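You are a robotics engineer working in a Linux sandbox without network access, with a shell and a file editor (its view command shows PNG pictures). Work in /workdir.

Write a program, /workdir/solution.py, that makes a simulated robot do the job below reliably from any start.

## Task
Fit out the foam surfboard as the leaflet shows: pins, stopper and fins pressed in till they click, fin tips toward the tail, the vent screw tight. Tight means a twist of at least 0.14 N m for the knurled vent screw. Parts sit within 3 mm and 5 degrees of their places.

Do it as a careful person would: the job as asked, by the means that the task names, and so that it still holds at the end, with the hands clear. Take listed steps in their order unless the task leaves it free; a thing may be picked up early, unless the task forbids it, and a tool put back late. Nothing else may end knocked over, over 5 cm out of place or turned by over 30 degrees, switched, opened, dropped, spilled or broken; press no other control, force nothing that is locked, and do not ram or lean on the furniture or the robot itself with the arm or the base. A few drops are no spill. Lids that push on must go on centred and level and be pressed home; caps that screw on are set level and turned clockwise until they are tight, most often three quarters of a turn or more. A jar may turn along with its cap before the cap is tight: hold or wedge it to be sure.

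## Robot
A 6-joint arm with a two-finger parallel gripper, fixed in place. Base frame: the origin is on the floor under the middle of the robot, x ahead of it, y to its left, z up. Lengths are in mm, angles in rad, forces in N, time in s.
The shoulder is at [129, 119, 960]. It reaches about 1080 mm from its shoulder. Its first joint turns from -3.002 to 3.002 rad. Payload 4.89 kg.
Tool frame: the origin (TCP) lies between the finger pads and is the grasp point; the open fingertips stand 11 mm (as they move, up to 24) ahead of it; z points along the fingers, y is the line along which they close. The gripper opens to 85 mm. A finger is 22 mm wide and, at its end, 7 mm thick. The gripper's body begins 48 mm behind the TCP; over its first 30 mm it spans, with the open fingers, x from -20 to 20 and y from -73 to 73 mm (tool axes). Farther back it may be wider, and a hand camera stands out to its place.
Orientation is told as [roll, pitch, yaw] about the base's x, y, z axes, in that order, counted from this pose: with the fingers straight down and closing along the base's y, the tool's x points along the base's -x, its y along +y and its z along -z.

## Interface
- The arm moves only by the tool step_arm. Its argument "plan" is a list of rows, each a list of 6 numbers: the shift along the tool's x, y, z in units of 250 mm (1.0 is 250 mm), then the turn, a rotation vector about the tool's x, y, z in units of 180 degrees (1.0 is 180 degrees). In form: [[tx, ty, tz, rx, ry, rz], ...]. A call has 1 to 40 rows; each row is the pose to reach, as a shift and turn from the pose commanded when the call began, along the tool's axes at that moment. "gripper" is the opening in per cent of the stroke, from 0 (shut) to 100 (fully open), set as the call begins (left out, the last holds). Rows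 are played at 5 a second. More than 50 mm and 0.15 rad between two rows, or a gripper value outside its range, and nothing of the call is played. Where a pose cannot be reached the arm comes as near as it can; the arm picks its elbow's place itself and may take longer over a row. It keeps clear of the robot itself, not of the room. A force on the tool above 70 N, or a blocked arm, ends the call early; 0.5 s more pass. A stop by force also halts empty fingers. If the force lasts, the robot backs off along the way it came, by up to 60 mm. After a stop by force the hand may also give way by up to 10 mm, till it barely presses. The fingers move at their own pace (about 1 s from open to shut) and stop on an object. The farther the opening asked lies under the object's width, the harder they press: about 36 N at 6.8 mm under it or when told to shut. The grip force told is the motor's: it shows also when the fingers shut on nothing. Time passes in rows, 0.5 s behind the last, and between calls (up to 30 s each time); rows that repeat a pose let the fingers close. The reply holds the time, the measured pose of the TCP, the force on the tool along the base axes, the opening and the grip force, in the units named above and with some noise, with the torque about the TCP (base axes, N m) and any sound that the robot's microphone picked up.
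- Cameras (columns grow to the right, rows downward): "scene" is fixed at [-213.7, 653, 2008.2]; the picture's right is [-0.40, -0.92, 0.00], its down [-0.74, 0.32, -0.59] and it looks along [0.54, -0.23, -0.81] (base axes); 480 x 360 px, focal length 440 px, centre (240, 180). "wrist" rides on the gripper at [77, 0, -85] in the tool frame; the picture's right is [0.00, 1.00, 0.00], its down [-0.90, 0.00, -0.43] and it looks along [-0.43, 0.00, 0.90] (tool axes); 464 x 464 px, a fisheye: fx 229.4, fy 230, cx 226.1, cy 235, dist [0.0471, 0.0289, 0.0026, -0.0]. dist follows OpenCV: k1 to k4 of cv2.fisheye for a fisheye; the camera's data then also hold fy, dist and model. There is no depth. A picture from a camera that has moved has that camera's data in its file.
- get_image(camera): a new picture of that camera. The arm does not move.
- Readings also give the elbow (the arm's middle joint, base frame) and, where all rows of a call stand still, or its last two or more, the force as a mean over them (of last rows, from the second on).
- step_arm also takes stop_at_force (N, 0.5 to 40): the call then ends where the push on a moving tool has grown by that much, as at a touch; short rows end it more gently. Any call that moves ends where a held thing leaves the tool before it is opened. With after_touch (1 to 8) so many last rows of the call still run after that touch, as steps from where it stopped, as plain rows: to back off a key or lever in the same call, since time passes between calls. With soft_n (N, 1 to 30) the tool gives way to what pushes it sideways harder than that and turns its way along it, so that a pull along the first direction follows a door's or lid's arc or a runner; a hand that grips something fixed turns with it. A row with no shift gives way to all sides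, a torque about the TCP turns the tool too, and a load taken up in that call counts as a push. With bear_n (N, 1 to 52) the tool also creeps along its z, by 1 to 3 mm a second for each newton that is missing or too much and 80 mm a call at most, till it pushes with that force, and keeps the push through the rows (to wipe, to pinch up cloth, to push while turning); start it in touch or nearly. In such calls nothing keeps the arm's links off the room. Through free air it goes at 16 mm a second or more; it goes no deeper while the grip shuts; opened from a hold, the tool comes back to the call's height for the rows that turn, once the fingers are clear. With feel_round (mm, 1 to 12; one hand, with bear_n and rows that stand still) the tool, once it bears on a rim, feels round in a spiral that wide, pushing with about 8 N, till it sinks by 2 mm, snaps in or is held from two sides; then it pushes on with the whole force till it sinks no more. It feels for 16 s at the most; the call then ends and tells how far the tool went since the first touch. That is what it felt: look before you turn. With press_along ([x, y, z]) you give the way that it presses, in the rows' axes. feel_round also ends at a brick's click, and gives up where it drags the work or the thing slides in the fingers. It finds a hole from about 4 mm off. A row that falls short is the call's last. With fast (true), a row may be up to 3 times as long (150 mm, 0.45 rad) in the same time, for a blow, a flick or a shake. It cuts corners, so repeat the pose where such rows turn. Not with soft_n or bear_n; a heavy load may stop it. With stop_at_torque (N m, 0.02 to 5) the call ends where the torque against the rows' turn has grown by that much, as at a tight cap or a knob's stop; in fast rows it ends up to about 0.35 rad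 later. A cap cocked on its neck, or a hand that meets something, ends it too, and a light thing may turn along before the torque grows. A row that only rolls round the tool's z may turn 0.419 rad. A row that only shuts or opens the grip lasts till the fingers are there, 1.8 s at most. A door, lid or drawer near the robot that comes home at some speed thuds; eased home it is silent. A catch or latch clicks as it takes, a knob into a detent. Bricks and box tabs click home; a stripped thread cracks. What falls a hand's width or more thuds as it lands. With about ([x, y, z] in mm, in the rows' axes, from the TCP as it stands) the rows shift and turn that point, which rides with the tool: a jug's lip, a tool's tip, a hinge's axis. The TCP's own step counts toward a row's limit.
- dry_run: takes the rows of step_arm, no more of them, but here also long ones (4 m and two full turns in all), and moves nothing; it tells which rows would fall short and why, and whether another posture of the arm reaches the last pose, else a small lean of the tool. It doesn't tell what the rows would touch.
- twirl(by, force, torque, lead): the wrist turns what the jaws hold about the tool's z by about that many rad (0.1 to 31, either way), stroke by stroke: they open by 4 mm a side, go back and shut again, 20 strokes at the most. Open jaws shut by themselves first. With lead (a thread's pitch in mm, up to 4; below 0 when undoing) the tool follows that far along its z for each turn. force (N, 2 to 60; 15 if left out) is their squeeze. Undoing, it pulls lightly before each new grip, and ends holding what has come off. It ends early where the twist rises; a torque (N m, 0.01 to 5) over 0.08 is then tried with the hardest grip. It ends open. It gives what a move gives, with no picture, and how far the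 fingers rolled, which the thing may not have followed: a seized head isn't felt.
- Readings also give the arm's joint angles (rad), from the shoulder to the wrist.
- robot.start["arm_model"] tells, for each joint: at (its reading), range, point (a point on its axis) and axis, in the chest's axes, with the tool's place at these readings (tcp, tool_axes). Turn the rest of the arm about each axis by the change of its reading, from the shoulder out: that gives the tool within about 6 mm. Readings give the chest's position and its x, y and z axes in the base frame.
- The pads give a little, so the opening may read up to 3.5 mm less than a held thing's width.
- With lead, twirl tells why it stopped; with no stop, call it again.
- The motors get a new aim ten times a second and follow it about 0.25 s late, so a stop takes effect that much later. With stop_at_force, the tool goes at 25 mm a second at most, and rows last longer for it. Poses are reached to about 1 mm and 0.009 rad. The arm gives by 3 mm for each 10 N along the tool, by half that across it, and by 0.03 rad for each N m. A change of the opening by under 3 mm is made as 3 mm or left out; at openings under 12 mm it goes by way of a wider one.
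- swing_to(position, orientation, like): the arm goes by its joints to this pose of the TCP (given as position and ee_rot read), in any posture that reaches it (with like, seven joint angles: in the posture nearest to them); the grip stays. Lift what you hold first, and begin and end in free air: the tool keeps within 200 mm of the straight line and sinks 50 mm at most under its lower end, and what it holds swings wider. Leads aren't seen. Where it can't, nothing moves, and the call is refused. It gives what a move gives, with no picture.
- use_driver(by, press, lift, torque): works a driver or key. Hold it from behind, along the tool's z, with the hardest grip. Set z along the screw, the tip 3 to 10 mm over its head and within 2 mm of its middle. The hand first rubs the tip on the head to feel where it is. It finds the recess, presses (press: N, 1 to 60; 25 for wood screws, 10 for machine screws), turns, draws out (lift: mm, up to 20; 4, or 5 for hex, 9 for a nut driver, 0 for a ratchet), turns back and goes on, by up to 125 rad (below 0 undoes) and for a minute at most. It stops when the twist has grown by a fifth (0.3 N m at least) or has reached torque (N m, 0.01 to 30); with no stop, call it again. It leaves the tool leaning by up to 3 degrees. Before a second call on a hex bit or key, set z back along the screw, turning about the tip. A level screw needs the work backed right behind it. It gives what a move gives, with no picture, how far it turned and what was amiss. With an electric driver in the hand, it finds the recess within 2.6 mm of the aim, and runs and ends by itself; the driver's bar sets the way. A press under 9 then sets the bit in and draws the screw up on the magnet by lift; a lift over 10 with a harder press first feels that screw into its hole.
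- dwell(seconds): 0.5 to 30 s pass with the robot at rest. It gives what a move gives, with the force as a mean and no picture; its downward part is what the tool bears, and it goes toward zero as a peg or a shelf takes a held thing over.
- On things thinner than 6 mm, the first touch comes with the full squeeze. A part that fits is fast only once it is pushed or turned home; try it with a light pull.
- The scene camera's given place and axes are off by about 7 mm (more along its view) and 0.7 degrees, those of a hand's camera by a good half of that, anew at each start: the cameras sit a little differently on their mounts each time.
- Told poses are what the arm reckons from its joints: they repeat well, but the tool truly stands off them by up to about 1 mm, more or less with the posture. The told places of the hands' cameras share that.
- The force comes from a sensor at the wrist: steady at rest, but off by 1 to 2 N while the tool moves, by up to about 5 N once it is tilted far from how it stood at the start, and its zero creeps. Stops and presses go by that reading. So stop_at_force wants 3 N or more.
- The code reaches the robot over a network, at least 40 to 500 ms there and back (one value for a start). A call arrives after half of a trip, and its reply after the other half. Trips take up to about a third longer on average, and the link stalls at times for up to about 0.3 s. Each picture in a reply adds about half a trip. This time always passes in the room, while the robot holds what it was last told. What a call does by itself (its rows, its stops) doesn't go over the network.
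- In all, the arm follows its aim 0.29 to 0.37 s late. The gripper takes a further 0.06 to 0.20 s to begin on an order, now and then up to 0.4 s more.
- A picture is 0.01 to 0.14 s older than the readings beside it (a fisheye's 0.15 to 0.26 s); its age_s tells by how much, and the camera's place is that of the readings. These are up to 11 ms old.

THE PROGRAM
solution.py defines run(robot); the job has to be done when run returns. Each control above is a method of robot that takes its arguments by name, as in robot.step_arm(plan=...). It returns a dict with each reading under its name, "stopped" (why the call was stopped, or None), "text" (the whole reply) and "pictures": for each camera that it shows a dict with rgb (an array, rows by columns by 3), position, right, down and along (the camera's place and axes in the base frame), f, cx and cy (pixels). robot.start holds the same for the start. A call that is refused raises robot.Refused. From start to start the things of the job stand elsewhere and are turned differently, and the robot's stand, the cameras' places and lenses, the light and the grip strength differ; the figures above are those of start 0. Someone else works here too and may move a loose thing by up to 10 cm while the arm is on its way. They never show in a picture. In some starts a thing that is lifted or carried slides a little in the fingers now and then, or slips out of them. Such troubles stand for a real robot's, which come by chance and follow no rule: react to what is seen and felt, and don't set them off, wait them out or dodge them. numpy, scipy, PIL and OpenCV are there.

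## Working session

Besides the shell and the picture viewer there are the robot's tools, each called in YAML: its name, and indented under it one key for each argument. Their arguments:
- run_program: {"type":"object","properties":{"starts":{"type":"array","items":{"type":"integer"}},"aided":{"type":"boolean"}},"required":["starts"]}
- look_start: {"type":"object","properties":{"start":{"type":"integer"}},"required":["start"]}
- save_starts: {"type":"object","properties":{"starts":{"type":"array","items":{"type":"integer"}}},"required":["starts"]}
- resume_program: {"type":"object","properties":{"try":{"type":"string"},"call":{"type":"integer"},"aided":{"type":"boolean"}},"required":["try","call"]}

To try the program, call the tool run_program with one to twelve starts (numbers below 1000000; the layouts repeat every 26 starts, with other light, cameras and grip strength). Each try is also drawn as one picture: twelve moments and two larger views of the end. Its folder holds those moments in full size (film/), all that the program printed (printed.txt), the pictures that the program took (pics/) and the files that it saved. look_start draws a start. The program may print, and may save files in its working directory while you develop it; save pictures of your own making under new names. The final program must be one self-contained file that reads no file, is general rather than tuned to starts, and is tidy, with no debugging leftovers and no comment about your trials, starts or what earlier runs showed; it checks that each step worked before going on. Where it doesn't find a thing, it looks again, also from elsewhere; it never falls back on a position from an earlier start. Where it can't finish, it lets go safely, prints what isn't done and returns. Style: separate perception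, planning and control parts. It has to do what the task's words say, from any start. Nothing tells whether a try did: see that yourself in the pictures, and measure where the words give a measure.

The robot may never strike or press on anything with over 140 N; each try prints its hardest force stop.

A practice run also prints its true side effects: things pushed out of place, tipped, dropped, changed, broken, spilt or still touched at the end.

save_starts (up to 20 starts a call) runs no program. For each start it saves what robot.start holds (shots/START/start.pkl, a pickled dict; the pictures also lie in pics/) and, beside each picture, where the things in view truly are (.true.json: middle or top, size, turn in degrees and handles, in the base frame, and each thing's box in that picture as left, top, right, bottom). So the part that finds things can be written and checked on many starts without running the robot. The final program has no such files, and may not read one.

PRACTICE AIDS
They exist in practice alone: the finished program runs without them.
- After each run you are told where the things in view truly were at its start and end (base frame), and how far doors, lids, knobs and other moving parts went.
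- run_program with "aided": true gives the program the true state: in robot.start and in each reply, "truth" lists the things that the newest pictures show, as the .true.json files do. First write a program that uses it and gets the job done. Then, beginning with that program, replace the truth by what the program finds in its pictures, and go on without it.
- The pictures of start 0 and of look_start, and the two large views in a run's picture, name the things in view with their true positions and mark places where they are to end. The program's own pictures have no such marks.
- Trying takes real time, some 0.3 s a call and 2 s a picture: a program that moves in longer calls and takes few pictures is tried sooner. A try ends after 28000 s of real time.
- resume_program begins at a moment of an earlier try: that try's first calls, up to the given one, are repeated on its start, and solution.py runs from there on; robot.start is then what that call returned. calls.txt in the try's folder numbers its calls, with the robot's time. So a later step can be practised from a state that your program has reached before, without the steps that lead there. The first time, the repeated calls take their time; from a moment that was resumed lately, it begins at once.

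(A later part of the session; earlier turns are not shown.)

```bash
cd /workdir && cat src/7_*.py
```

```text
# =============================================================================
# Control
# =============================================================================

GIVE = 0.3      # how far the arm yields to a push along the tool, in mm per N
TIGHT = 0.3     # the twist for the vent screw in N m: twice the least that counts as tight


class Mishap(Exception):
    """A step went wrong in a way that another attempt may mend."""


class Lost(Mishap):
    """A part is not where it was thought to be."""


class Arm:
    """The robot's calls, with poses given in a frame of the caller's choice."""

    def __init__(self, robot):
        self.robot = robot
        self.frame = np.eye(4)
        self.camera = Camera(robot.start["pictures"]["wrist"])
        self.linkage = Linkage(robot.start["arm_model"], np.array(robot.start["chest position"]))
        self.reply = robot.start
        self.sounds = ""

    def change_frame(self, frame):
        """Work from now on in a frame that is given in the present one."""
        self.frame = self.frame @ frame
        self.linkage.hub = place(inverse(frame), self.linkage.hub)

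    @property
    def tool(self):
        rotation = Rotation.from_euler("xyz", self.reply["ee_rot"]).as_matrix() @ DOWN
        return inverse(self.frame) @ pose(self.reply["position"], rotation)

    @property
    def opening(self):
        return float(np.clip(self.reply["gripper_width"], 0, FULL_OPENING))

    @property
    def force(self):
        return np.array(self.reply["wrist_force"]) @ self.frame[:3, :3]

    def note(self, reply):
        """Take in a call's reply. Gives why the call stopped, or None."""
        self.reply = reply
        self.sounds += " ".join(line for line in reply["text"].splitlines() if "heard" in line)
        stopped = reply["stopped"]
        if stopped and "left the tool" in stopped:
            raise Lost("the part slipped out of the fingers")
        return stopped

    def play(self, steps, opening=None, **options):
        """One call through poses that are given in the tool's frame."""
        plan = [[*(step[:3, 3] / 250).tolist(), *(turn_vector(step[:3, :3]) / math.pi).tolist()]
                for step in steps]
        if opening is not None:
            options["gripper"] = float(np.clip(100 * opening / FULL_OPENING, 0, 100))
        return self.note(self.robot.step_arm(plan=plan, **options))

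    def follow(self, tools, opening=None, **options):
        for first in range(0, len(tools), 24):
            stopped = self.play([inverse(self.tool) @ tool for tool in tools[first:first + 24]], opening, **options)
            if stopped:
                return stopped
        return None

    def go(self, tool, step=40.0, opening=None):
        """Move through free air."""
        stopped = self.follow(self.linkage.line(self.tool, tool, step), opening)
        if stopped or distance(self.tool, tool) > 15:
            raise Mishap(f"the arm was stopped on its way ({stopped})")

    def creep(self, tool, limit):
        """Move slowly till the push grows by `limit`. Gives whether it did."""
        return self.follow(self.linkage.line(self.tool, tool, 4, 0.04), stop_at_force=limit) is not None

    def bear(self, force, rows, **options):
        """Push straight down with a given force."""
        self.play([np.eye(4)] * rows, bear_n=force, press_along=(-self.tool[2, :3]).tolist(), **options)

    def ease(self, force):
        """Take back the give of the arm after a push, so that it bears no more."""
        self.play([pose(self.tool[2, :3] * GIVE * force)])

    def grip(self, opening):
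        self.play([np.eye(4)], opening)

    def twirl(self, **options):
        return self.note(self.robot.twirl(**options))

    def look(self):
        """A picture, taken once the arm has come to rest."""
        self.note(self.robot.dwell(seconds=0.5))
        picture = self.robot.get_image(camera="wrist")["pictures"]["wrist"]
        return View(self.camera, picture, self.frame, self.tool, self.opening)


class Hand:
    """Moves about the work, and takes, carries and fits one part at a time."""

    OFFSETS = sorted(lattice((-3, -3, 0), (3, 3, 0), 1.5).reshape(-1, 3), key=np.linalg.norm)

    def __init__(self, arm, planner):
        self.arm, self.planner = arm, planner
        self.part = None    # the part in the fingers
        self.load = None    # the same, with its pose in the tool's frame
        self.skews = []     # how far to the side the camera has seen held parts that were centred

    def travel(self, goal, opening=None):
        """Go to a pose by a route that keeps clear."""
        arm = self.arm
        route = self.planner.route(arm.tool, goal, max(opening or 0, arm.opening), self.load)
        if route is None:
            raise Mishap("there is no clear route")
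        for leg, waypoint in enumerate(route):
            wanted = opening if leg == 1 else None
            there = distance(arm.tool, waypoint) < 1.5 and np.abs(arm.tool - waypoint)[:3, :3].max() < 0.02
            if wanted is not None or not there:
                arm.go(waypoint, 40 if self.load is None else 25, wanted)

    def peek(self, eye):
        """A view from about the given place."""
        self.travel(self.planner.vantage(eye, self.arm.opening))
        return self.arm.look()

    # ---- taking and leaving ---------------------------------------------------

    def take(self, part, grasp, views):
        """Close the fingers on a part, after a last look at it."""
        arm, kind, others = self.arm, part.kind, self.planner.solids(skip=part)
        part.pose, tool = grasp.start, grasp.tool
        back = -tool[:3, 2] if grasp.run_in else Z
        tips = place(tool, Z * fingertip(grasp.opening))[2] - 11 * math.hypot(*tool[:2, 2])
        away = grasp.run_in or 14 + np.clip(part.exposed[:, 2].max() - tips, 0, 70)
        self.travel(arm.linkage.drawn_in(shifted(tool, back * away)), grasp.opening)
        last = arm.look()
        if fit_part(part, [last], slack_of(kind, 1, 1e-3, 0.01), others, (3, 2)).quality < 0.4:
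            raise Lost(f"the {kind.name} was moved")
        part.pose = fit_part(part, views + [last], slack_of(kind, 2, 1e-3, 0.02), others, (3, 2, 2)).pose
        tool = part.pose @ grasp.hold
        if not arm.creep(shifted(tool, back * 8), 6):
            arm.creep(tool, 6)
        if distance(arm.tool, tool) > 3.5:
            raise Lost(f"the fingers met something beside the {kind.name}")
        if grasp.scrapes:
            arm.creep(shifted(arm.tool, -Z * 8), 3)
            arm.go(shifted(arm.tool, Z * 2))
        offset = inverse(arm.tool) @ tool
        arm.grip(0)
        if not (10 if grasp.loose else grasp.width - 5) < arm.opening < grasp.width + 8:
            raise Lost(f"the fingers did not close on the {kind.name}")
        in_pads = pose(offset[:3, 3] * (1, 0, 1), turn(turn_vector(offset[:3, :3]) * Y))
        in_pads[1, 3] = np.median(self.skews or [0])
        self.part, self.load = part, Part(kind, in_pads @ inverse(grasp.hold), held=True)
        part.held = True

    @property
    def held_pose(self):
        return self.arm.tool @ self.load.pose

    def tool_for(self, frame):
        """The tool's pose that puts the held part at a given pose."""
        return frame @ inverse(self.load.pose)

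    def pads(self):
        """A frame between the pads, with y along their closing and z as near to up as can be."""
        tool = self.arm.tool
        side = tool[:3, 1]
        ahead = unit(np.cross(side, Z))
        middle = place(tool, Z * (fingertip(self.arm.opening) - 8))
        return pose(middle, np.column_stack([ahead, side, np.cross(ahead, side)]))

    def check_hold(self):
        """Look at the held part, and take account of any slide in the fingers."""
        view, kind = self.arm.look(), self.load.kind
        held = Part(kind, self.held_pose, held=True)
        firm = fit_part(held, [view], (0.3, 0.5, 0.5, 0.005, 0.005, 0.005), axes=self.pads())
        loose = fit_part(held, [view], (0.5, 0.5, 4.0, 0.02, 0.05, 0.01), axes=self.pads())
        slid = np.abs(place(loose.pose, kind.corners) - place(firm.pose, kind.corners)).max() > 1.5
        fit = loose if slid and loose.quality > firm.quality - 0.03 else firm
        if fit.quality > 0.45:
            self.load.pose = inverse(view.tool) @ fit.pose
            if kind.form != "fin":
                self.skews.append(place(self.load.pose, Z * kind.height / 2)[1])
        return fit.quality

    def leave_at(self, frame):
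        """From now on the held part counts as standing at a pose."""
        if self.load is not None:
            self.part.pose, self.part.held = frame, False
        self.part = self.load = None

    def let_go(self):
        """Open the fingers and draw them clear."""
        arm = self.arm
        if self.load is not None:
            self.leave_at(self.held_pose)
        arm.grip(opening_for(arm.opening))
        for tool in self.planner.way_out(arm.tool, arm.opening, self.planner.obstacles())[0]:
            if arm.creep(tool, 12):
                raise Mishap("the fingers are caught")

    def make_safe(self):
        """Set down whatever is still held, and draw back."""
        arm = self.arm
        with suppress(Lost):
            if self.load is not None and arm.opening > 3:
                arm.creep(shifted(arm.tool, -Z * (self.held_pose[2, 3] - self.planner.bench)), 4)
        with suppress(Mishap):
            self.let_go()

    def slide(self, part, touch, goal):
        """Press on a flat part with the tips of the shut fingers, and draw it along."""
        arm, shift = self.arm, goal[:3, 3] - part.position
        self.travel(arm.linkage.drawn_in(shifted(touch.tool, Z * 40)), opening=0)
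        arm.go(shifted(touch.tool, Z * 8))
        if not arm.creep(shifted(touch.tool, -Z * 14), 4):
            raise Lost(f"the fingers did not meet the {part.kind.name}")
        down = (-arm.tool[2, :3]).tolist()
        arm.follow(arm.linkage.line(arm.tool, shifted(arm.tool, shift), 6), bear_n=6, press_along=down)
        part.pose = goal
        arm.go(shifted(arm.tool, Z * 30))

    # ---- moving a held part -------------------------------------------------

    def drag(self, goal):
        start = self.held_pose
        self.arm.go(self.tool_for(shifted(start, Z * 2)))
        self.arm.go(self.tool_for(shifted(goal, Z * 2)), 10)
        self.arm.creep(self.tool_for(shifted(goal, -Z)), 4)

    def carry(self, goal):
        """Lift the held part out of its place and bring it to a pose."""
        if self.arm.creep(shifted(self.arm.tool, Z * (self.load.kind.depth + 6)), 15):
            raise Mishap(f"the {self.load.kind.name} is caught")
        self.travel(self.tool_for(goal))

    def lay(self, goal):
        self.carry(shifted(goal, Z * 12))
        self.arm.creep(self.tool_for(goal), 4)

    def stick(self, hole):
        self.carry(shifted(hole, Z * (self.load.kind.depth + 14)))
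        if self.check_hold() < 0.25:
            raise Lost(f"the {self.load.kind.name} has turned in the fingers")
        self.enter(hole)

    def bring(self, seat):
        """Carry the held part to its seat and start it into the opening."""
        kind = self.load.kind
        if kind.form == "fin":
            self.carry(shifted(seat, Z * (kind.depth + 22)))
            self.stand_fin(seat)
            return
        self.carry(shifted(seat, (12, 0, kind.depth + 16)))
        self.check_hold()
        if kind is VENT:
            self.touch_down(seat)
            self.arm.bear(4, 5)
        else:
            self.enter(seat)

    def depth_in(self, hole):
        """How deep the held part's lower end is in an opening; `hole` is its pose when fully in."""
        return hole[2, 3] + self.load.kind.depth - self.held_pose[2, 3]

    def touch_down(self, hole, offset=0 * Y):
        """Lower the held part toward an opening till it is well in or meets something."""
        arm = self.arm
        mouth = self.tool_for(shifted(hole, offset + Z * self.load.kind.depth))
        arm.go(shifted(mouth, Z * 12), 10)
        if not arm.creep(shifted(mouth, Z * 4), 4):
            arm.creep(shifted(mouth, -Z * 9), 4)
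        return self.depth_in(hole)

    def enter(self, hole):
        """Get the held part into an opening, feeling for it if need be."""
        arm, kind = self.arm, self.load.kind
        for offset in self.OFFSETS[:5 if kind.form == "plug" else 21]:
            if self.touch_down(hole, offset) > 5:
                return
            arm.bear(8, 6, **({"feel_round": 5} if kind.form == "plug" else {}))
            arm.ease(8)
            if self.depth_in(hole) > 4:
                return
            arm.go(shifted(arm.tool, Z * 8))
            self.check_hold()
        raise Mishap(f"the {kind.name} does not go in")

    def stand_fin(self, seat):
        """Set a fin's tab on its slot. The camera sees it only edge on, so a slide is told by touch."""
        depth = self.touch_down(seat)
        if depth < -2:
            # It hangs lower than it was taken, and then it also droops toward its heavy tail.
            pads = pose(self.pads()[:3, 3])
            slide = pose(Z * (depth + 1.3), turn(self.held_pose[:3, 1] * -0.035))
            self.load.pose = inverse(self.arm.tool) @ pads @ slide @ inverse(pads) @ self.held_pose
            self.touch_down(seat)

    # ---- making a held part fast --------------------------------------------

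    def fasten(self, seat):
        """Take a part that has been started into its seat the rest of the way."""
        kind = self.load.kind
        if kind is BOX:
            self.lower()
        elif kind is VENT:
            self.screw(seat)
        elif kind.form == "fin" and self.depth_in(seat) < 4:
            self.work_in(seat)
        else:
            self.press(seat)
        self.leave_at(seat)

    def lower(self):
        """Let a box down into its pocket till the fingertips nearly meet the deck."""
        arm = self.arm
        arm.creep(shifted(arm.tool, Z * (1 + fingertip(arm.opening) - arm.tool[2, 3])), 6)

    def clicks(self, force):
        self.arm.sounds = ""
        self.arm.bear(force, 13)
        self.arm.ease(force)
        return "snap" in self.arm.sounds or "click" in self.arm.sounds

    def withstands_pull(self):
        self.arm.ease(16)
        pull = -self.arm.force[2]
        self.arm.ease(-8)
        return pull > 5

    def press(self, seat):
        """Push a part that stands in its seat down till it clicks."""
        if self.clicks(24) or self.clicks(32):
            return
        if self.depth_in(seat) < self.load.kind.depth - 3 or not self.withstands_pull():
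            raise Mishap(f"the {self.load.kind.name} did not click")

    def work_in(self, seat):
        """Press a fin whose tab rests on the mouth of its slot, trying to either side if it will not sink."""
        for aside in (1.3, -1.3, 2.6, -2.6, None):
            before = self.depth_in(seat)
            if self.clicks(24):
                return
            if self.depth_in(seat) - before > 3 or aside is None:
                raise Mishap(f"the {self.load.kind.name} went in aslant")
            self.arm.go(shifted(self.arm.tool, Z * 8))
            self.touch_down(seat, aside * Y)

    def screw(self, seat):
        """Turn the vent screw in till it is tight."""
        self.leave_at(seat)
        for _ in range(5):
            stopped = self.arm.twirl(by=12, force=15, torque=TIGHT, lead=1.75)
            if "torque asked" in self.arm.reply["text"]:
                return
            if stopped:
                break
        raise Mishap("the vent screw does not come tight")
```

```bash
cd /workdir && cat src/8_*.py; cat dev/log.py dev/t1.py
```

```text
# =============================================================================
# The job
# =============================================================================

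class Unfinished(Exception):
    """The job cannot be carried on."""


class Scout:
    """Takes the camera to where things can be seen, and keeps the planner's picture of them true."""

    STRETCHES = [(60, -310), (60, 310), (60, 0), (330, 0), (60, 540), (60, -540), (330, 330)]

    def __init__(self, hand, kinds):
        self.hand, self.arm, self.planner = hand, hand.arm, hand.planner
        self.kinds = kinds  # one entry for each part that the job needs
        self.lost = None    # the part that went missing last

    def view_from(self, tool):
        self.arm.go(self.arm.linkage.drawn_in(tool))
        return self.arm.look()

    # ---- finding the board --------------------------------------------------

    def lookouts(self):
        """Views from on high: from where the arm stands, then along arcs round the robot."""
        yield self.arm.look()
        hub, start = self.arm.linkage.hub, self.arm.tool[:3, 3]
        height = max(start[2], hub[2] + 170)
        self.arm.go(upright((*start[:2], height), heading(self.arm.tool @ pose(rotation=DOWN))))
        for radius, azimuths in ((520, (0, 0.6, -0.6)), (640, (-0.9, -0.3, 0.3, 0.9)),
                                 (520, (1.3, 0.6, 0, -0.6, -1.3))):
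            for azimuth in azimuths:
                spot = hub + turn(Z * azimuth) @ (radius, 0, height - hub[2])
                yield self.view_from(upright(spot, azimuth))

    def find_board(self):
        arm = self.arm
        for view in self.lookouts():
            board = spot_board(view, np.arange(view.eye[2] - 620, view.eye[2] - 160, 12.0))
            if board is None:
                continue
            over = board @ upright((90, 0, 210))
            arm.go(shifted(arm.tool, Z * max(0, over[2, 3] - arm.tool[2, 3])))
            board = spot_board(self.view_from(over), board[2, 3] + np.arange(-48, 49, 8.0))
            if board is not None and self.measure_board(board):
                return
        raise Unfinished("the board was not found")

    def measure_board(self, guess):
        """Look at the deck from several sides, and take up the board's frame if it fits."""
        arm = self.arm
        arm.change_frame(guess)
        views = [self.view_from(aimed(*stand)) for stand in (
            ((150, 0, 0), 130, 0, (0, 0, 0)),
            ((150, 110, 0), 70, 0, (0, 0, 0)),
            ((60, 30, 0), 110, 1.5, (0.3, 0, 0)),
            ((70, 0, 0), 110, 0, (0, -0.45, 0)),
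            ((50, -20, 0), 70, 0, (0, 0, 0)),
            ((60, -30, 0), 110, -1.5, (-0.3, 0, 0)),
            ((150, -100, 0), 70, 0, (0, 0, 0)),
            ((110, 0, 0), 120, 0, (0, 0.35, 0)))]
        fit = calibrate(views)
        arm.go(arm.linkage.drawn_in(upright((60, 0, 200))))
        if fit is None:
            arm.change_frame(inverse(arm.frame))
            return False
        arm.camera.white = deck_white(views)
        arm.camera.mount = fit[1]
        arm.change_frame(fit[0])
        return True

    # ---- finding the parts --------------------------------------------------

    def scan(self, x, y):
        """Four views of the stretch of bench or deck round a spot."""
        views = [self.hand.peek(np.array([x + dx, y + dy, 285.0]))
                 for dx, dy in ((0, -80), (0, 80), (-130, 80), (-130, -80))]
        low, high = np.array([x - 190, y - 170, -100]), (x + 150, y + 170, 60)
        return ColourVolume(views, low, high, 4, self.planner.solids(), self.planner.floors)

    def missing(self):
        return Counter(self.kinds) - Counter(part.kind for part in self.planner.parts)

    def survey(self):
        """Find all the parts; they are laid out upright on both sides of the board."""
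        parts = self.planner.parts
        volumes = [self.scan(*spot) for spot in self.STRETCHES[:2]]
        for kind, count in self.missing().items():
            parts += find_parts(volumes, kind, kind.rests[:1], parts, count)[:count]
        self.search()
        self.planner.learn_bench()

    def forget(self, part):
        self.planner.parts.remove(part)
        self.lost = part

    def search(self):
        """Look for missing parts, however they lie: first where the last was lost, then farther off."""
        parts = self.planner.parts
        near = np.maximum(self.lost.position[:2], (60, -np.inf)) if self.lost else (60, 280)
        for spot in [near] + sorted(self.STRETCHES, key=lambda spot: math.dist(spot, near)):
            if not self.missing():
                return
            volume = self.scan(*spot)
            for kind, count in self.missing().items():
                rests = kind.rests if self.lost else kind.rests[:1]
                for part in find_parts([volume], kind, rests, parts, count)[:count + 2]:
                    if self.missing()[kind]:
                        part.home = self.lost.home if self.lost else None
                        parts.append(part)
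                        try:
                            self.examine(part)
                        except Lost:
                            parts.remove(part)
        if self.missing():
            raise Unfinished("not found: " + ", ".join(kind.name for kind in self.missing()))

    def close_views(self, part):
        """Two views of a part, one from each side."""
        aside = 95 if part.kind.form == "fin" else 70
        eyes = [part.middle + (-45, side * aside, 165) for side in (-1, 1)]
        return [self.hand.peek(eye) for eye in sorted(eyes, key=lambda eye: math.dist(eye, self.arm.tool[:3, 3]))]

    def examine(self, part):
        """Measure a part's pose afresh. Gives the views that show it."""
        views = self.close_views(part)
        others = self.planner.solids(skip=part)
        fit = fit_resting(part, views, others)
        if not fit.good or fit.quality < 0.8 and not plausible(Part(part.kind, fit.pose), others, self.planner.floors):
            raise Lost(f"the {part.kind.name} is not where it was")
        part.pose = fit.pose
        return views

    def sits_right(self, part):
        """Whether the pictures show a part in the pose that it was put in."""
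        slack = np.array([0.3, 0.3, 3, 1, 1, 1]) * slack_of(part.kind, 1, 0.01, 0.01)
        fit = fit_part(part, self.close_views(part), slack, self.planner.solids(skip=part))
        off = np.abs(place(fit.pose, part.kind.corners) - place(part.pose, part.kind.corners)).max()
        return fit.quality > 0.45 and off < (4 if part.kind is PIN else 2.8)


class Fitter:
    """Carries out the leaflet's steps in their order, and checks each of them."""

    def __init__(self, robot):
        self.seats = leaflet()
        arm = Arm(robot)
        self.planner = Planner(arm.linkage)
        self.hand = Hand(arm, self.planner)
        self.scout = Scout(self.hand, [seat.kind for seat in self.seats])

    def choose(self, seat):
        """The part to use next: one that has strayed comes first, one that is hemmed in last."""
        def rank(part):
            laid_out = part.stands and part.position[2] < -20
            hemmed_in = laid_out and self.planner.fitting_move(part, seat) is None
            return laid_out, hemmed_in, distance(part.pose, seat.pose)

        fitted = [other.part for other in self.seats]
        spare = sorted((part for part in self.planner.parts if part.kind is seat.kind and part not in fitted), key=rank)
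        return next((part for part in spare[:-1] if self.planner.next_move(part, seat)), spare[-1])

    def advance(self, seat, part):
        """Bring a part one move nearer to being fast in its seat."""
        hand, kind = self.hand, part.kind
        views = self.scout.examine(part)
        move = self.planner.next_move(part, seat)
        if move is None:
            raise Unfinished(f"the {kind.name} lies where the fingers cannot take it")
        if move.manner == "slide":
            hand.slide(part, move.grasp, move.goal)
            return
        hand.take(part, move.grasp, views)
        if move.manner == "drag":
            hand.drag(move.goal)
        elif move.manner == "lay":
            hand.lay(move.goal)
        elif move.manner == "stick":
            hand.stick(move.goal)
        else:
            if kind is BOX or not seat.holds(part):
                hand.bring(move.goal)
            hand.fasten(move.goal)
        hand.let_go()
        if move.manner == "lay":
            part.pose = settled(kind, part.pose, 0)
        elif move.manner == "fit":
            if not self.scout.sits_right(part):
                raise Mishap(f"the {kind.name} does not sit right")
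            seat.part = part

    def fill(self, seat):
        """Fit a part to a seat, starting afresh from what is seen after each mishap."""
        for _ in range(14):
            part = None
            try:
                self.scout.search()
                part = self.choose(seat)
                self.advance(seat, part)
            except Mishap as mishap:
                print(f"{seat.name}: {mishap}")
                self.hand.make_safe()
                if isinstance(mishap, Lost) and part is not None:
                    self.scout.forget(part)
            if seat.part is not None:
                return
        raise Unfinished(f"the {seat.name} could not be fitted")

    def work(self):
        self.scout.find_board()
        self.scout.survey()
        for seat in self.seats:
            self.fill(seat)
        self.hand.peek(np.array([0, 0, 320.0]))


def run(robot):
    fitter = Fitter(robot)
    try:
        fitter.work()
    except (Unfinished, Mishap, robot.Refused) as trouble:
        print(f"Stopped: {trouble}")
        if fitter.hand.load is not None:
            with suppress(robot.Refused):
                fitter.hand.make_safe()
    left = [seat.name for seat in fitter.seats if seat.part is None]
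    print("Not done: " + ", ".join(left) if left else "The board is fitted out.")

# ---- dev harness ----
import pickle, sys, time, traceback
LOG=[]; _f=open('log.txt','w')
def L(*a): print(*a,file=_f,flush=True)
_look=Arm.look
def look(self):
    v=_look(self); r=self.robot
    caller=' < '.join(f.name for f in traceback.extract_stack()[-2:-6:-1])
    LOG.append(dict(n=len(LOG),tag=caller,frame=self.frame.copy(),tool=v.tool,opening=v.opening,mount=self.camera.mount.copy(),white=self.camera.white.copy(),truth=TRUTH[0],clock=self.reply['clock']))
    L('look',len(LOG)-1,caller); return v
Arm.look=look
TRUTH=[None]
class Spy:
    def __init__(s,r): s.r=r; s.start=r.start; s.Refused=r.Refused; s.n=0
    def __getattr__(s,name):
        def call(**k):
            rep=getattr(s.r,name)(**k); s.n+=1
            if 'truth' in rep: TRUTH[0]=rep['truth']
            if name not in('get_image',) and not (name=='dwell' and 'heard' not in rep['text']):
                keys=('clock','position','ee_rot','wrist_force','torque','gripper_width','grasp_force','joint','elbow','chest','stops so far')
                ex=' | '.join(l for l in rep['text'].split('\n') if not l.startswith(keys))
                A=ARM[0]; p=place(inverse(A.frame),np.array(rep.get('position',(0,0,0)))) if A else 0
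                L(' #%d'%s.n,name,len(k.get('plan',[])),{a:(round(b,1) if isinstance(b,float) else b) for a,b in k.items() if a not in('plan','press_along')} or '','t',rep.get('clock'),'p',np.round(p,1),'F',rep.get('wrist_force'),'T',rep.get('torque'),'w',rep.get('gripper_width'),ex.replace("the commanded pose now lies on the row's line, as far along as the tool got",'')[:400])
            return rep
        return call
ARM=[None]
_ai=Arm.__init__
def _init(self,robot): _ai(self,robot); ARM[0]=self
Arm.__init__=_init
def dump(): pickle.dump(LOG,open('views.pkl','wb'))

KIND={'fin box':(BOX,-4),'push pin':(PIN,-3.5),'knurled vent screw':(VENT,1),'leash stopper':(STOPPER,0),'side fin':(SIDE_FIN,42.5),'centre fin':(CENTRE_FIN,47.5)}
def true_of(part):
    out=[]
    for x in TRUTH[0] or []:
        if x['name'] in KIND and KIND[x['name']][0] is part.kind:
            k,dz=KIND[x['name']]; T=inverse(ARM[0].frame)@pose(x['centre'],turn(Z*math.radians(x['yaw']+90)))@pose((10.5 if k.form=='fin' else 0,0,-dz))
            out.append((distance(T,part.pose),(T[:3,3]-part.position).round(1).tolist(),x['tilt']))
    return min(out)[1:] if out else None
def delta(a,b):
    d=inverse(a)@b; return '%s %s'%(d[:3,3].round(1).tolist(),np.degrees(turn_vector(d[:3,:3])).round(1).tolist())
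def wrapm(cls,name,after=None,before=None):
    f=getattr(cls,name)
    def g(self,*a,**k):
        if before: L('>',name,before(self,*a))
        try: r=f(self,*a,**k)
        except Exception as e: L('!!',name,repr(e)); raise
        if after: L('=',name,after(self,*a))
        return r
    setattr(cls,name,g)
FITS=[]; REST=[None]
_fp=fit_part
def fit_part(part,*a,**k):
    r=_fp(part,*a,**k); FITS.append((replace(part),r)); del FITS[:-3]; return r
_fr=fit_resting
def fit_resting(*a,**k):
    REST[0]=_fr(*a,**k); return REST[0]
def ps(p): return '%s %s h%.1f lean%.1f true-est %s'%(p.kind.name,p.position.round(1).tolist(),math.degrees(heading(p.pose)),math.degrees(lean(p.pose)),true_of(p))
def tl(T): return '%s yaw%.0f'%(np.degrees(turn_vector(swing(-Z,T[:3,2]))[:2]).round().tolist(),math.degrees(tool_yaw(T)))
wrapm(Fitter,'fill',before=lambda s,seat:seat.name)
wrapm(Scout,'examine',after=lambda s,p:'q%.2f '%REST[0].quality+ps(p))
wrapm(Hand,'take',after=lambda s,p,m,v:ps(p))
_nm=Planner.next_move
def next_move(s,p,seat):
    t=time.time(); m=_nm(s,p,seat)
    if m: L('> move %s tilt %s -> %s at %s w%.0f %s %.0fs'%(m.manner,tl(m.grasp.tool),tl(m.goal@m.grasp.hold),m.goal[:3,3].round().tolist(),m.grasp.width,'loose'*m.grasp.loose+' run_in'*(m.grasp.run_in>0),time.time()-t))
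    else: pickle.dump(([(q.kind.name,q.pose,q.home) for q in s.parts],s.parts.index(p),seat.name,s.linkage.__dict__,s.bench,[f.corners for f in s.floors],[f.corners for f in s.unseen]),open('none_%d.pkl'%len(LOG),'wb'))
    return m
Planner.next_move=next_move
def _h(s):
    (h,f),(_,l)=FITS[-2:]; return 'firm q%.2f %s | loose q%.2f %s | true-prior %s'%(f.quality,delta(h.pose,f.pose),l.quality,delta(h.pose,l.pose),true_of(h))
wrapm(Hand,'check_hold',after=_h)
wrapm(Hand,'touch_down',after=lambda s,g,o=0*Y:'%s depth %.1f true %s'%(np.round(o,1).tolist(),s.depth_in(g),true_of(Part(s.load.kind,s.held_pose))))
wrapm(Scout,'scan',before=lambda s,x,y:'%.0f %.0f %s'%(x,y,[k.name for k in s.missing()]))
wrapm(Scout,'sits_right',after=lambda s,p:'q%.2f %s true %s'%(FITS[-1][1].quality,delta(p.pose,FITS[-1][1].pose),true_of(p)))
_run=run
def run(robot):
    try: _run(Spy(robot))
    finally: dump()
```

run_program:
  starts: [206,207,208,209,210,211,212,213,214,215]
  aided: false

```text
start 206: the program ran to its end; ended at 1048 s after 549 calls; force stops 0; side effects: none; picture: runs/040_start206/film.png
truly, at the start (base frame, mm): fin box middle [418.0, 534.0, 752.0], turned -53.0 degrees; fin box middle [332.0, 594.0, 752.0], turned -39.0 degrees; fin box middle [267.0, 665.0, 752.0], turned -43.0 degrees; push pin middle [733.0, 174.0, 765.0], turned -45.0 degrees; push pin middle [775.0, 132.0, 765.0], turned -45.0 degrees; push pin middle [768.0, 209.0, 765.0], turned -45.0 degrees; push pin middle [810.0, 167.0, 765.0], turned -45.0 degrees; push pin middle [803.0, 245.0, 765.0], turned -45.0 degrees; push pin middle [846.0, 202.0, 765.0], turned -45.0 degrees; knurled vent screw middle [842.0, 284.0, 769.0], turned -45.0 degrees; leash stopper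 middle [885.0, 241.0, 768.0], turned -45.0 degrees; centre fin middle [404.0, 757.0, 810.0], turned -45.0 degrees; side fin middle [446.0, 715.0, 805.0], turned -45.0 degrees; side fin middle [489.0, 672.0, 805.0], turned -45.0 degrees
truly, at the end (base frame, mm): fin box middle [581.0, 397.0, 826.0], turned -45.0 degrees; fin box middle [579.0, 568.0, 826.0], turned -45.0 degrees; fin box middle [752.0, 395.0, 826.0], turned -45.0 degrees; push pin middle [535.0, 351.0, 835.0], turned -45.0 degrees; push pin middle [797.0, 441.0, 835.0], turned -45.0 degrees; push pin middle [534.0, 523.0, 835.0], turned -45.0 degrees; push pin middle [706.0, 350.0, 835.0], turned -45.0 degrees; push pin middle [626.0, 442.0, 835.0], turned -45.0 degrees; push pin middle [624.0, 613.0, 835.0], turned -44.0 degrees; knurled vent screw middle [690.0, 506.0, 831.0], turned -44.0 degrees; leash stopper middle [609.0, 312.0, 830.0], turned -45.0 degrees; centre fin middle [573.0, 390.0, 886.0], turned -45.0 degrees; side fin middle [572.0, 561.0, 881.0], turned -45.0 degrees; side fin middle [745.0, 388.0, 881.0], turned -45.0 degrees
The board is fitted out.

start 207: the program ran to its end; ended at 1065 s after 619 calls; force stops 0; side effects: none; picture: runs/040_start207/film.png
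truly, at the start (base frame, mm): fin box middle [472.0, 565.0, 752.0], turned -48.0 degrees; fin box middle [345.0, 577.0, 752.0], turned -43.0 degrees; fin box middle [253.0, 666.0, 752.0], turned -54.0 degrees; push pin middle [733.0, 174.0, 765.0], turned -45.0 degrees; push pin middle [775.0, 132.0, 765.0], turned -45.0 degrees; push pin middle [768.0, 209.0, 765.0], turned -45.0 degrees; push pin middle [810.0, 167.0, 765.0], turned -45.0 degrees; push pin middle [803.0, 245.0, 765.0], turned -45.0 degrees; knurled vent screw middle [842.0, 284.0, 769.0], turned -45.0 degrees; leash stopper middle [885.0, 241.0, 768.0], turned -45.0 degrees; centre fin middle [404.0, 757.0, 810.0], turned -45.0 degrees; side fin middle [446.0, 715.0, 805.0], turned -45.0 degrees; side fin middle [489.0, 672.0, 805.0], turned -45.0 degrees
truly, at the end (base frame, mm): fin box middle [752.0, 395.0, 826.0], turned -45.0 degrees; fin box middle [581.0, 397.0, 826.0], turned -45.0 degrees; fin box middle [579.0, 568.0, 826.0], turned -45.0 degrees; push pin middle [535.0, 351.0, 838.0], turned -45.0 degrees; push pin middle [797.0, 441.0, 835.0], turned -45.0 degrees; push pin middle [534.0, 523.0, 835.0], turned -45.0 degrees; push pin middle [706.0, 350.0, 835.0], turned -45.0 degrees; push pin middle [626.0, 442.0, 838.0], turned -45.0 degrees; push pin middle [624.0, 613.0, 835.0], turned -45.0 degrees; knurled vent screw middle [690.0, 506.0, 831.0], turned -43.0 degrees; leash stopper middle [609.0, 312.0, 830.0], turned -45.0 degrees; centre fin middle [573.0, 390.0, 886.0], turned -45.0 degrees; side fin middle [572.0, 561.0, 881.0], turned -45.0 degrees; side fin middle [745.0, 388.0, 881.0], turned -45.0 degrees
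centre fin: the centre fin went in aslant
The board is fitted out.

start 208: the program ran to its end; ended at 1041 s after 670 calls; force stops 0; side effects: none; picture: runs/040_start208/film.png
truly, at the start (base frame, mm): fin box middle [391.0, 549.0, 752.0], turned -36.0 degrees; fin box middle [336.0, 595.0, 752.0], turned -50.0 degrees; fin box middle [276.0, 650.0, 752.0], turned -42.0 degrees; push pin middle [732.0, 174.0, 765.0], turned -45.0 degrees; push pin middle [775.0, 132.0, 765.0], turned -45.0 degrees; push pin middle [768.0, 210.0, 765.0], turned -45.0 degrees; push pin middle [810.0, 167.0, 765.0], turned -45.0 degrees; push pin middle [803.0, 245.0, 765.0], turned -45.0 degrees; push pin middle [846.0, 203.0, 765.0], turned -45.0 degrees; knurled vent screw middle [842.0, 284.0, 769.0], turned -45.0 degrees; leash stopper middle [884.0, 241.0, 768.0], turned -45.0 degrees; centre fin middle [403.0, 757.0, 810.0], turned -45.0 degrees; side fin middle [446.0, 715.0, 805.0], turned -45.0 degrees; side fin middle [488.0, 673.0, 805.0], turned -45.0 degrees
truly, at the end (base frame, mm): fin box middle [580.0, 397.0, 826.0], turned -45.0 degrees; fin box middle [579.0, 568.0, 826.0], turned -45.0 degrees; fin box middle [751.0, 396.0, 826.0], turned -45.0 degrees; push pin middle [535.0, 352.0, 835.0], turned -45.0 degrees; push pin middle [797.0, 441.0, 835.0], turned -44.0 degrees; push pin middle [534.0, 523.0, 835.0], turned -45.0 degrees; push pin middle [706.0, 350.0, 835.0], turned -45.0 degrees; push pin middle [626.0, 442.0, 835.0], turned -44.0 degrees; push pin middle [624.0, 613.0, 835.0], turned -146.0 degrees; knurled vent screw middle [690.0, 507.0, 831.0], turned -44.0 degrees; leash stopper middle [609.0, 312.0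, 830.0], turned -45.0 degrees; centre fin middle [573.0, 390.0, 886.0], turned -45.0 degrees; side fin middle [572.0, 561.0, 881.0], turned -45.0 degrees; side fin middle [744.0, 388.0, 881.0], turned -45.0 degrees
left front pin: the part slipped out of the fingers
left front pin: the fingers met something beside the pin
left front pin: the fingers met something beside the pin
The board is fitted out.

start 209: the program ran to its end; ended at 3 s after 4 calls; force stops 0; side effects: none; picture: runs/040_start209/film.png
truly, at the start (base frame, mm): fin box middle [414.0, 519.0, 752.0], turned -47.0 degrees; fin box middle [357.0, 568.0, 752.0], turned -42.0 degrees; fin box middle [288.0, 648.0, 752.0], turned -53.0 degrees; push pin middle [733.0, 174.0, 765.0], turned -45.0 degrees; push pin middle [775.0, 132.0, 765.0], turned -45.0 degrees; push pin middle [768.0, 209.0, 765.0], turned -45.0 degrees; push pin middle [810.0, 167.0, 765.0], turned -45.0 degrees; push pin middle [803.0, 245.0, 765.0], turned -45.0 degrees; push pin middle [846.0, 202.0, 765.0], turned -45.0 degrees; knurled vent screw middle [842.0, 284.0, 769.0], turned -45.0 degrees; leash stopper middle [885.0, 241.0, 768.0], turned -45.0 degrees; centre fin middle [404.0, 757.0, 810.0], turned -45.0 degrees; side fin middle [446.0, 715.0, 805.0], turned -45.0 degrees; side fin middle [489.0, 672.0, 805.0], turned -45.0 degrees
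truly, at the end (base frame, mm): fin box middle [414.0, 519.0, 752.0], turned -47.0 degrees; fin box middle [357.0, 568.0, 752.0], turned -42.0 degrees; fin box middle [288.0, 648.0, 752.0], turned -53.0 degrees; push pin middle [733.0, 174.0, 765.0], turned -45.0 degrees; push pin middle [775.0, 132.0, 765.0], turned -45.0 degrees; push pin middle [768.0, 209.0, 765.0], turned -45.0 degrees; push pin middle [810.0, 167.0, 765.0], turned -45.0 degrees; push pin middle [803.0, 245.0, 765.0], turned -45.0 degrees; push pin middle [846.0, 202.0, 765.0], turned -45.0 degrees; knurled vent screw middle [842.0, 284.0, 769.0], turned -45.0 degrees; leash stopper middle [885.0, 241.0, 768.0], turned -45.0 degrees; centre fin middle [404.0, 757.0, 810.0], turned -45.0 degrees; side fin middle [446.0, 715.0, 805.0], turned -45.0 degrees; side fin middle [489.0, 672.0, 805.0], turned -45.0 degrees
Stopped: the arm was stopped on its way (None)
Not done: centre fin box, left fin box, right fin box, centre rear pin, centre front pin, left rear pin, left front pin, right rear pin, right front pin, vent screw, leash stopper, right fin, left fin, centre fin

start 210: the program ran to its end; ended at 993 s after 570 calls; force stops 0; side effects: none; picture: runs/040_start210/film.png
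truly, at the start (base frame, mm): fin box middle [613.0, -130.0, 752.0], turned -93.0 degrees; fin box middle [549.0, -30.0, 752.0], turned -97.0 degrees; fin box middle [554.0, 51.0, 752.0], turned -82.0 degrees; push pin middle [541.0, -595.0, 765.0], turned -90.0 degrees; push pin middle [541.0, -655.0, 765.0], turned -90.0 degrees; push pin middle [591.0, -595.0, 765.0], turned -90.0 degrees; push pin middle [591.0, -655.0, 765.0], turned -90.0 degrees; push pin middle [641.0, -595.0, 765.0], turned -90.0 degrees; push pin middle [641.0, -655.0, 765.0], turned -90.0 degrees; knurled vent screw middle [696.0, -595.0, 769.0], turned -90.0 degrees; leash stopper middle [696.0, -655.0, 768.0], turned -90.0 degrees; centre fin middle [721.0, 50.0, 810.0], turned -90.0 degrees; side fin middle [721.0, -10.0, 805.0], turned -90.0 degrees; side fin middle [721.0, -70.0, 805.0], turned -90.0 degrees
truly, at the end (base frame, mm): fin box middle [711.0, -452.0, 826.0], turned -90.0 degrees; fin box middle [591.0, -330.0, 826.0], turned -90.0 degrees; fin box middle [711.0, -208.0, 826.0], turned -90.0 degrees; push pin middle [527.0, -330.0, 835.0], turned -90.0 degrees; push pin middle [775.0, -452.0, 835.0], turned -91.0 degrees; push pin middle [647.0, -208.0, 835.0], turned -90.0 degrees; push pin middle [647.0, -452.0, 835.0], turned -90.0 degrees; push pin middle [655.0, -330.0, 835.0], turned -90.0 degrees; push pin middle [775.0, -208.0, 835.0], turned -90.0 degrees; knurled vent screw middle [746.0, -330.0, 831.0], turned -87.0 degrees; leash stopper middle [551.0, -410.0, 830.0], turned -90.0 degrees; centre fin middle [581.0, -330.0, 886.0], turned -90.0 degrees; side fin middle [701.0, -208.0, 881.0], turned -90.0 degrees; side fin middle [701.0, -452.0, 881.0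], turned -90.0 degrees
The board is fitted out.

start 211: the program ran to its end; ended at 1047 s after 640 calls; force stops 0; side effects: none; picture: runs/040_start211/film.png
truly, at the start (base frame, mm): fin box middle [417.0, 512.0, 752.0], turned -26.0 degrees; fin box middle [342.0, 579.0, 752.0], turned -49.0 degrees; fin box middle [255.0, 664.0, 752.0], turned -42.0 degrees; push pin middle [733.0, 174.0, 765.0], turned -45.0 degrees; push pin middle [768.0, 209.0, 765.0], turned -45.0 degrees; push pin middle [803.0, 245.0, 765.0], turned -45.0 degrees; push pin middle [846.0, 202.0, 765.0], turned -45.0 degrees; knurled vent screw middle [842.0, 284.0, 769.0], turned -45.0 degrees; leash stopper middle [885.0, 241.0, 768.0], turned -45.0 degrees; centre fin middle [404.0, 757.0, 810.0], turned -45.0 degrees; side fin middle [446.0, 715.0, 805.0], turned -45.0 degrees; side fin middle [489.0, 672.0, 805.0], turned -45.0 degrees
truly, at the end (base frame, mm): fin box middle [752.0, 395.0, 826.0], turned -45.0 degrees; fin box middle [581.0, 397.0, 826.0], turned -45.0 degrees; fin box middle [579.0, 568.0, 826.0], turned -45.0 degrees; push pin middle [535.0, 351.0, 835.0], turned -45.0 degrees; push pin middle [797.0, 441.0, 835.0], turned -44.0 degrees; push pin middle [534.0, 523.0, 835.0], turned -44.0 degrees; push pin middle [706.0, 350.0, 835.0], turned -45.0 degrees; push pin middle [626.0, 442.0, 835.0], turned -45.0 degrees; push pin middle [624.0, 613.0, 835.0], turned -45.0 degrees; knurled vent screw middle [690.0, 506.0, 831.0], turned -44.0 degrees; leash stopper middle [609.0, 312.0, 830.0], turned -45.0 degrees; centre fin middle [573.0, 390.0, 886.0], turned -45.0 degrees; side fin middle [572.0, 561.0, 881.0], turned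 -45.0 degrees; side fin middle [745.0, 388.0, 881.0], turned -45.0 degrees
centre fin box: the fin box was moved
right fin box: the part slipped out of the fingers
The board is fitted out.

start 212: the program ran to its end; ended at 1152 s after 720 calls; force stops 0; side effects: none; picture: runs/040_start212/film.png
truly, at the start (base frame, mm): fin box middle [672.0, 62.0, 752.0], turned -78.0 degrees; fin box middle [660.0, 168.0, 752.0], turned -90.0 degrees; fin box middle [655.0, 258.0, 752.0], turned -89.0 degrees; push pin middle [641.0, -395.0, 765.0], turned -90.0 degrees; push pin middle [641.0, -455.0, 765.0], turned -90.0 degrees; push pin middle [691.0, -395.0, 765.0], turned -90.0 degrees; push pin middle [691.0, -455.0, 765.0], turned -90.0 degrees; push pin middle [741.0, -395.0, 765.0], turned -90.0 degrees; push pin middle [741.0, -455.0, 765.0], turned -90.0 degrees; knurled vent screw middle [796.0, -395.0, 769.0], turned -90.0 degrees; leash stopper middle [796.0, -455.0, 768.0], turned -90.0 degrees; centre fin middle [821.0, 250.0, 810.0], turned -90.0 degrees; side fin middle [821.0, 190.0, 805.0], turned -90.0 degrees; side fin middle [821.0, 130.0, 805.0], turned -90.0 degrees
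truly, at the end (base frame, mm): fin box middle [811.0, -252.0, 826.0], turned -90.0 degrees; fin box middle [691.0, -130.0, 826.0], turned -90.0 degrees; fin box middle [811.0, -8.0, 826.0], turned -90.0 degrees; push pin middle [627.0, -130.0, 835.0], turned -90.0 degrees; push pin middle [875.0, -252.0, 835.0], turned 89.0 degrees; push pin middle [747.0, -8.0, 835.0], turned -90.0 degrees; push pin middle [747.0, -252.0, 835.0], turned -90.0 degrees; push pin middle [755.0, -130.0, 835.0], turned -90.0 degrees; push pin middle [875.0, -8.0, 835.0], turned -90.0 degrees; knurled vent screw middle [846.0, -130.0, 831.0], turned -88.0 degrees; leash stopper middle [651.0, -210.0, 830.0], turned -90.0 degrees; centre fin middle [681.0, -130.0, 886.0], turned -90.0 degrees; side fin middle [801.0, -8.0, 881.0], turned -90.0 degrees; side fin middle [801.0, -252.0, 881.0], turned -90.0 degrees
centre fin box: the part slipped out of the fingers
right front pin: the part slipped out of the fingers
centre fin: the centre fin went in aslant
The board is fitted out.

start 213: the program ran to its end; ended at 916 s after 574 calls; force stops 0; side effects: none; picture: runs/040_start213/film.png
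truly, at the start (base frame, mm): fin box middle [648.0, 69.0, 752.0], turned -81.0 degrees; fin box middle [660.0, 162.0, 752.0], turned -108.0 degrees; fin box middle [665.0, 246.0, 752.0], turned -85.0 degrees; push pin middle [641.0, -395.0, 765.0], turned -90.0 degrees; push pin middle [641.0, -455.0, 765.0], turned -90.0 degrees; push pin middle [691.0, -395.0, 765.0], turned -90.0 degrees; push pin middle [691.0, -455.0, 765.0], turned -90.0 degrees; push pin middle [741.0, -395.0, 765.0], turned -90.0 degrees; push pin middle [741.0, -455.0, 765.0], turned -90.0 degrees; knurled vent screw middle [796.0, -395.0, 769.0], turned -90.0 degrees; leash stopper middle [796.0, -455.0, 768.0], turned -90.0 degrees; centre fin middle [821.0, 250.0, 810.0], turned -90.0 degrees; side fin middle [821.0, 190.0, 805.0], turned -90.0 degrees; side fin middle [821.0, 130.0, 805.0], turned -90.0 degrees
truly, at the end (base frame, mm): fin box middle [811.0, -252.0, 826.0], turned -90.0 degrees; fin box middle [691.0, -130.0, 826.0], turned -90.0 degrees; fin box middle [811.0, -8.0, 826.0], turned -90.0 degrees; push pin middle [627.0, -130.0, 835.0], turned -90.0 degrees; push pin middle [875.0, -252.0, 835.0], turned -90.0 degrees; push pin middle [747.0, -8.0, 835.0], turned -65.0 degrees; push pin middle [747.0, -252.0, 835.0], turned -91.0 degrees; push pin middle [755.0, -130.0, 835.0], turned -90.0 degrees; push pin middle [875.0, -8.0, 835.0], turned -90.0 degrees; knurled vent screw middle [846.0, -130.0, 831.0], turned -90.0 degrees; leash stopper middle [651.0, -210.0, 830.0], turned -90.0 degrees; centre fin middle [681.0, -130.0, 886.0], turned -90.0 degrees; side fin middle [801.0, -8.0, 881.0], turned -90.0 degrees; side fin middle [801.0, -252.0, 881.0],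 turned -90.0 degrees
The board is fitted out.

start 214: the program ran to its end; ended at 975 s after 570 calls; force stops 0; side effects: none; picture: runs/040_start214/film.png
truly, at the start (base frame, mm): fin box middle [486.0, 446.0, 752.0], turned -44.0 degrees; fin box middle [357.0, 422.0, 752.0], turned -52.0 degrees; fin box middle [276.0, 492.0, 752.0], turned -13.0 degrees; push pin middle [733.0, 33.0, 765.0], turned -45.0 degrees; push pin middle [775.0, -10.0, 765.0], turned -45.0 degrees; push pin middle [768.0, 68.0, 765.0], turned -45.0 degrees; push pin middle [810.0, 26.0, 765.0], turned -45.0 degrees; push pin middle [803.0, 104.0, 765.0], turned -45.0 degrees; push pin middle [846.0, 61.0, 765.0], turned -45.0 degrees; knurled vent screw middle [842.0, 142.0, 769.0], turned -45.0 degrees; leash stopper middle [885.0, 100.0, 768.0], turned -45.0 degrees; centre fin middle [404.0, 616.0, 810.0], turned -45.0 degrees; side fin middle [446.0, 574.0, 805.0], turned -45.0 degrees; side fin middle [488.0, 531.0, 805.0], turned -45.0 degrees
truly, at the end (base frame, mm): fin box middle [751.0, 254.0, 826.0], turned -45.0 degrees; fin box middle [580.0, 256.0, 826.0], turned -45.0 degrees; fin box middle [579.0, 427.0, 826.0], turned -45.0 degrees; push pin middle [535.0, 210.0, 835.0], turned -45.0 degrees; push pin middle [797.0, 299.0, 835.0], turned -45.0 degrees; push pin middle [534.0, 381.0, 835.0], turned -45.0 degrees; push pin middle [706.0, 209.0, 835.0], turned -24.0 degrees; push pin middle [626.0, 301.0, 835.0], turned -45.0 degrees; push pin middle [624.0, 472.0, 835.0], turned -29.0 degrees; knurled vent screw middle [690.0, 365.0, 831.0], turned -45.0 degrees; leash stopper middle [609.0, 171.0, 830.0], turned -45.0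 degrees; centre fin middle [573.0, 248.0, 886.0], turned -45.0 degrees; side fin middle [572.0, 420.0, 881.0], turned -45.0 degrees; side fin middle [745.0, 247.0, 881.0], turned -45.0 degrees
The board is fitted out.

start 215: the program ran to its end; ended at 969 s after 554 calls; force stops 0; side effects: none; picture: runs/040_start215/film.png
truly, at the start (base frame, mm): fin box middle [392.0, 531.0, 752.0], turned -53.0 degrees; fin box middle [339.0, 574.0, 752.0], turned -46.0 degrees; fin box middle [294.0, 634.0, 752.0], turned -52.0 degrees; push pin middle [733.0, 174.0, 765.0], turned -45.0 degrees; push pin middle [775.0, 132.0, 765.0], turned -45.0 degrees; push pin middle [768.0, 209.0, 765.0], turned -45.0 degrees; push pin middle [810.0, 167.0, 765.0], turned -45.0 degrees; push pin middle [803.0, 245.0, 765.0], turned -45.0 degrees; push pin middle [846.0, 202.0, 765.0], turned -45.0 degrees; knurled vent screw middle [842.0, 284.0, 769.0], turned -45.0 degrees; leash stopper middle [885.0, 241.0, 768.0], turned -45.0 degrees; centre fin middle [404.0, 757.0, 810.0], turned -45.0 degrees; side fin middle [446.0, 715.0, 805.0], turned -45.0 degrees; side fin middle [489.0, 672.0, 805.0], turned -45.0 degrees
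truly, at the end (base frame, mm): fin box middle [581.0, 397.0, 826.0], turned -45.0 degrees; fin box middle [579.0, 568.0, 826.0], turned -45.0 degrees; fin box middle [752.0, 395.0, 826.0], turned -45.0 degrees; push pin middle [535.0, 351.0, 835.0], turned -45.0 degrees; push pin middle [797.0, 441.0, 835.0], turned -45.0 degrees; push pin middle [534.0, 523.0, 835.0], turned -45.0 degrees; push pin middle [706.0, 350.0, 835.0], turned -45.0 degrees; push pin middle [626.0, 442.0, 835.0], turned -45.0 degrees; push pin middle [624.0, 613.0, 835.0], turned -45.0 degrees; knurled vent screw middle [690.0, 506.0, 831.0], turned -43.0 degrees; leash stopper middle [609.0, 312.0, 830.0], turned -45.0 degrees; centre fin middle [573.0, 390.0, 886.0], turned -45.0 degrees; side fin middle [572.0, 561.0, 881.0], turned -45.0 degrees; side fin middle [745.0, 388.0, 881.0], turned -45.0 degrees
The board is fitted out.
```

```bash
cd /workdir && cat runs/040_start209/log.txt; cat runs/040_start209/calls.txt; ls runs/040_start209 runs/040_start209/pics
```

```text
look 0 lookouts < find_board < work < run
 #3 step_arm 1  t 2.4 p [ 160.3  401.2 1129.7] F [0.5, 0.1, -0.3] T [-0.01, 0.07, 0.0] w 85.1 
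 #4 step_arm 15  t 3.4 p [ 186.1  376.7 1129.6] F [-0.3, 0.2, 0.4] T [-0.04, -0.06, 0.0] w 85.1 out of reach, approached as far as the arm can: row 1 (row 1: the arm would meet the robot's body; short by 4.0 mm and 0.0 rad)
1 1.1 s dwell
2 1.2 s get_image
3 2.4 s step_arm
4 3.4 s step_arm
runs/040_start209:
calls.txt
film
film.png
log.txt
pics
printed.txt
solution.py
views.pkl

runs/040_start209/pics:
000_scene.json
000_scene.png
000_wrist.json
000_wrist.png
002_wrist.json
002_wrist.png
```

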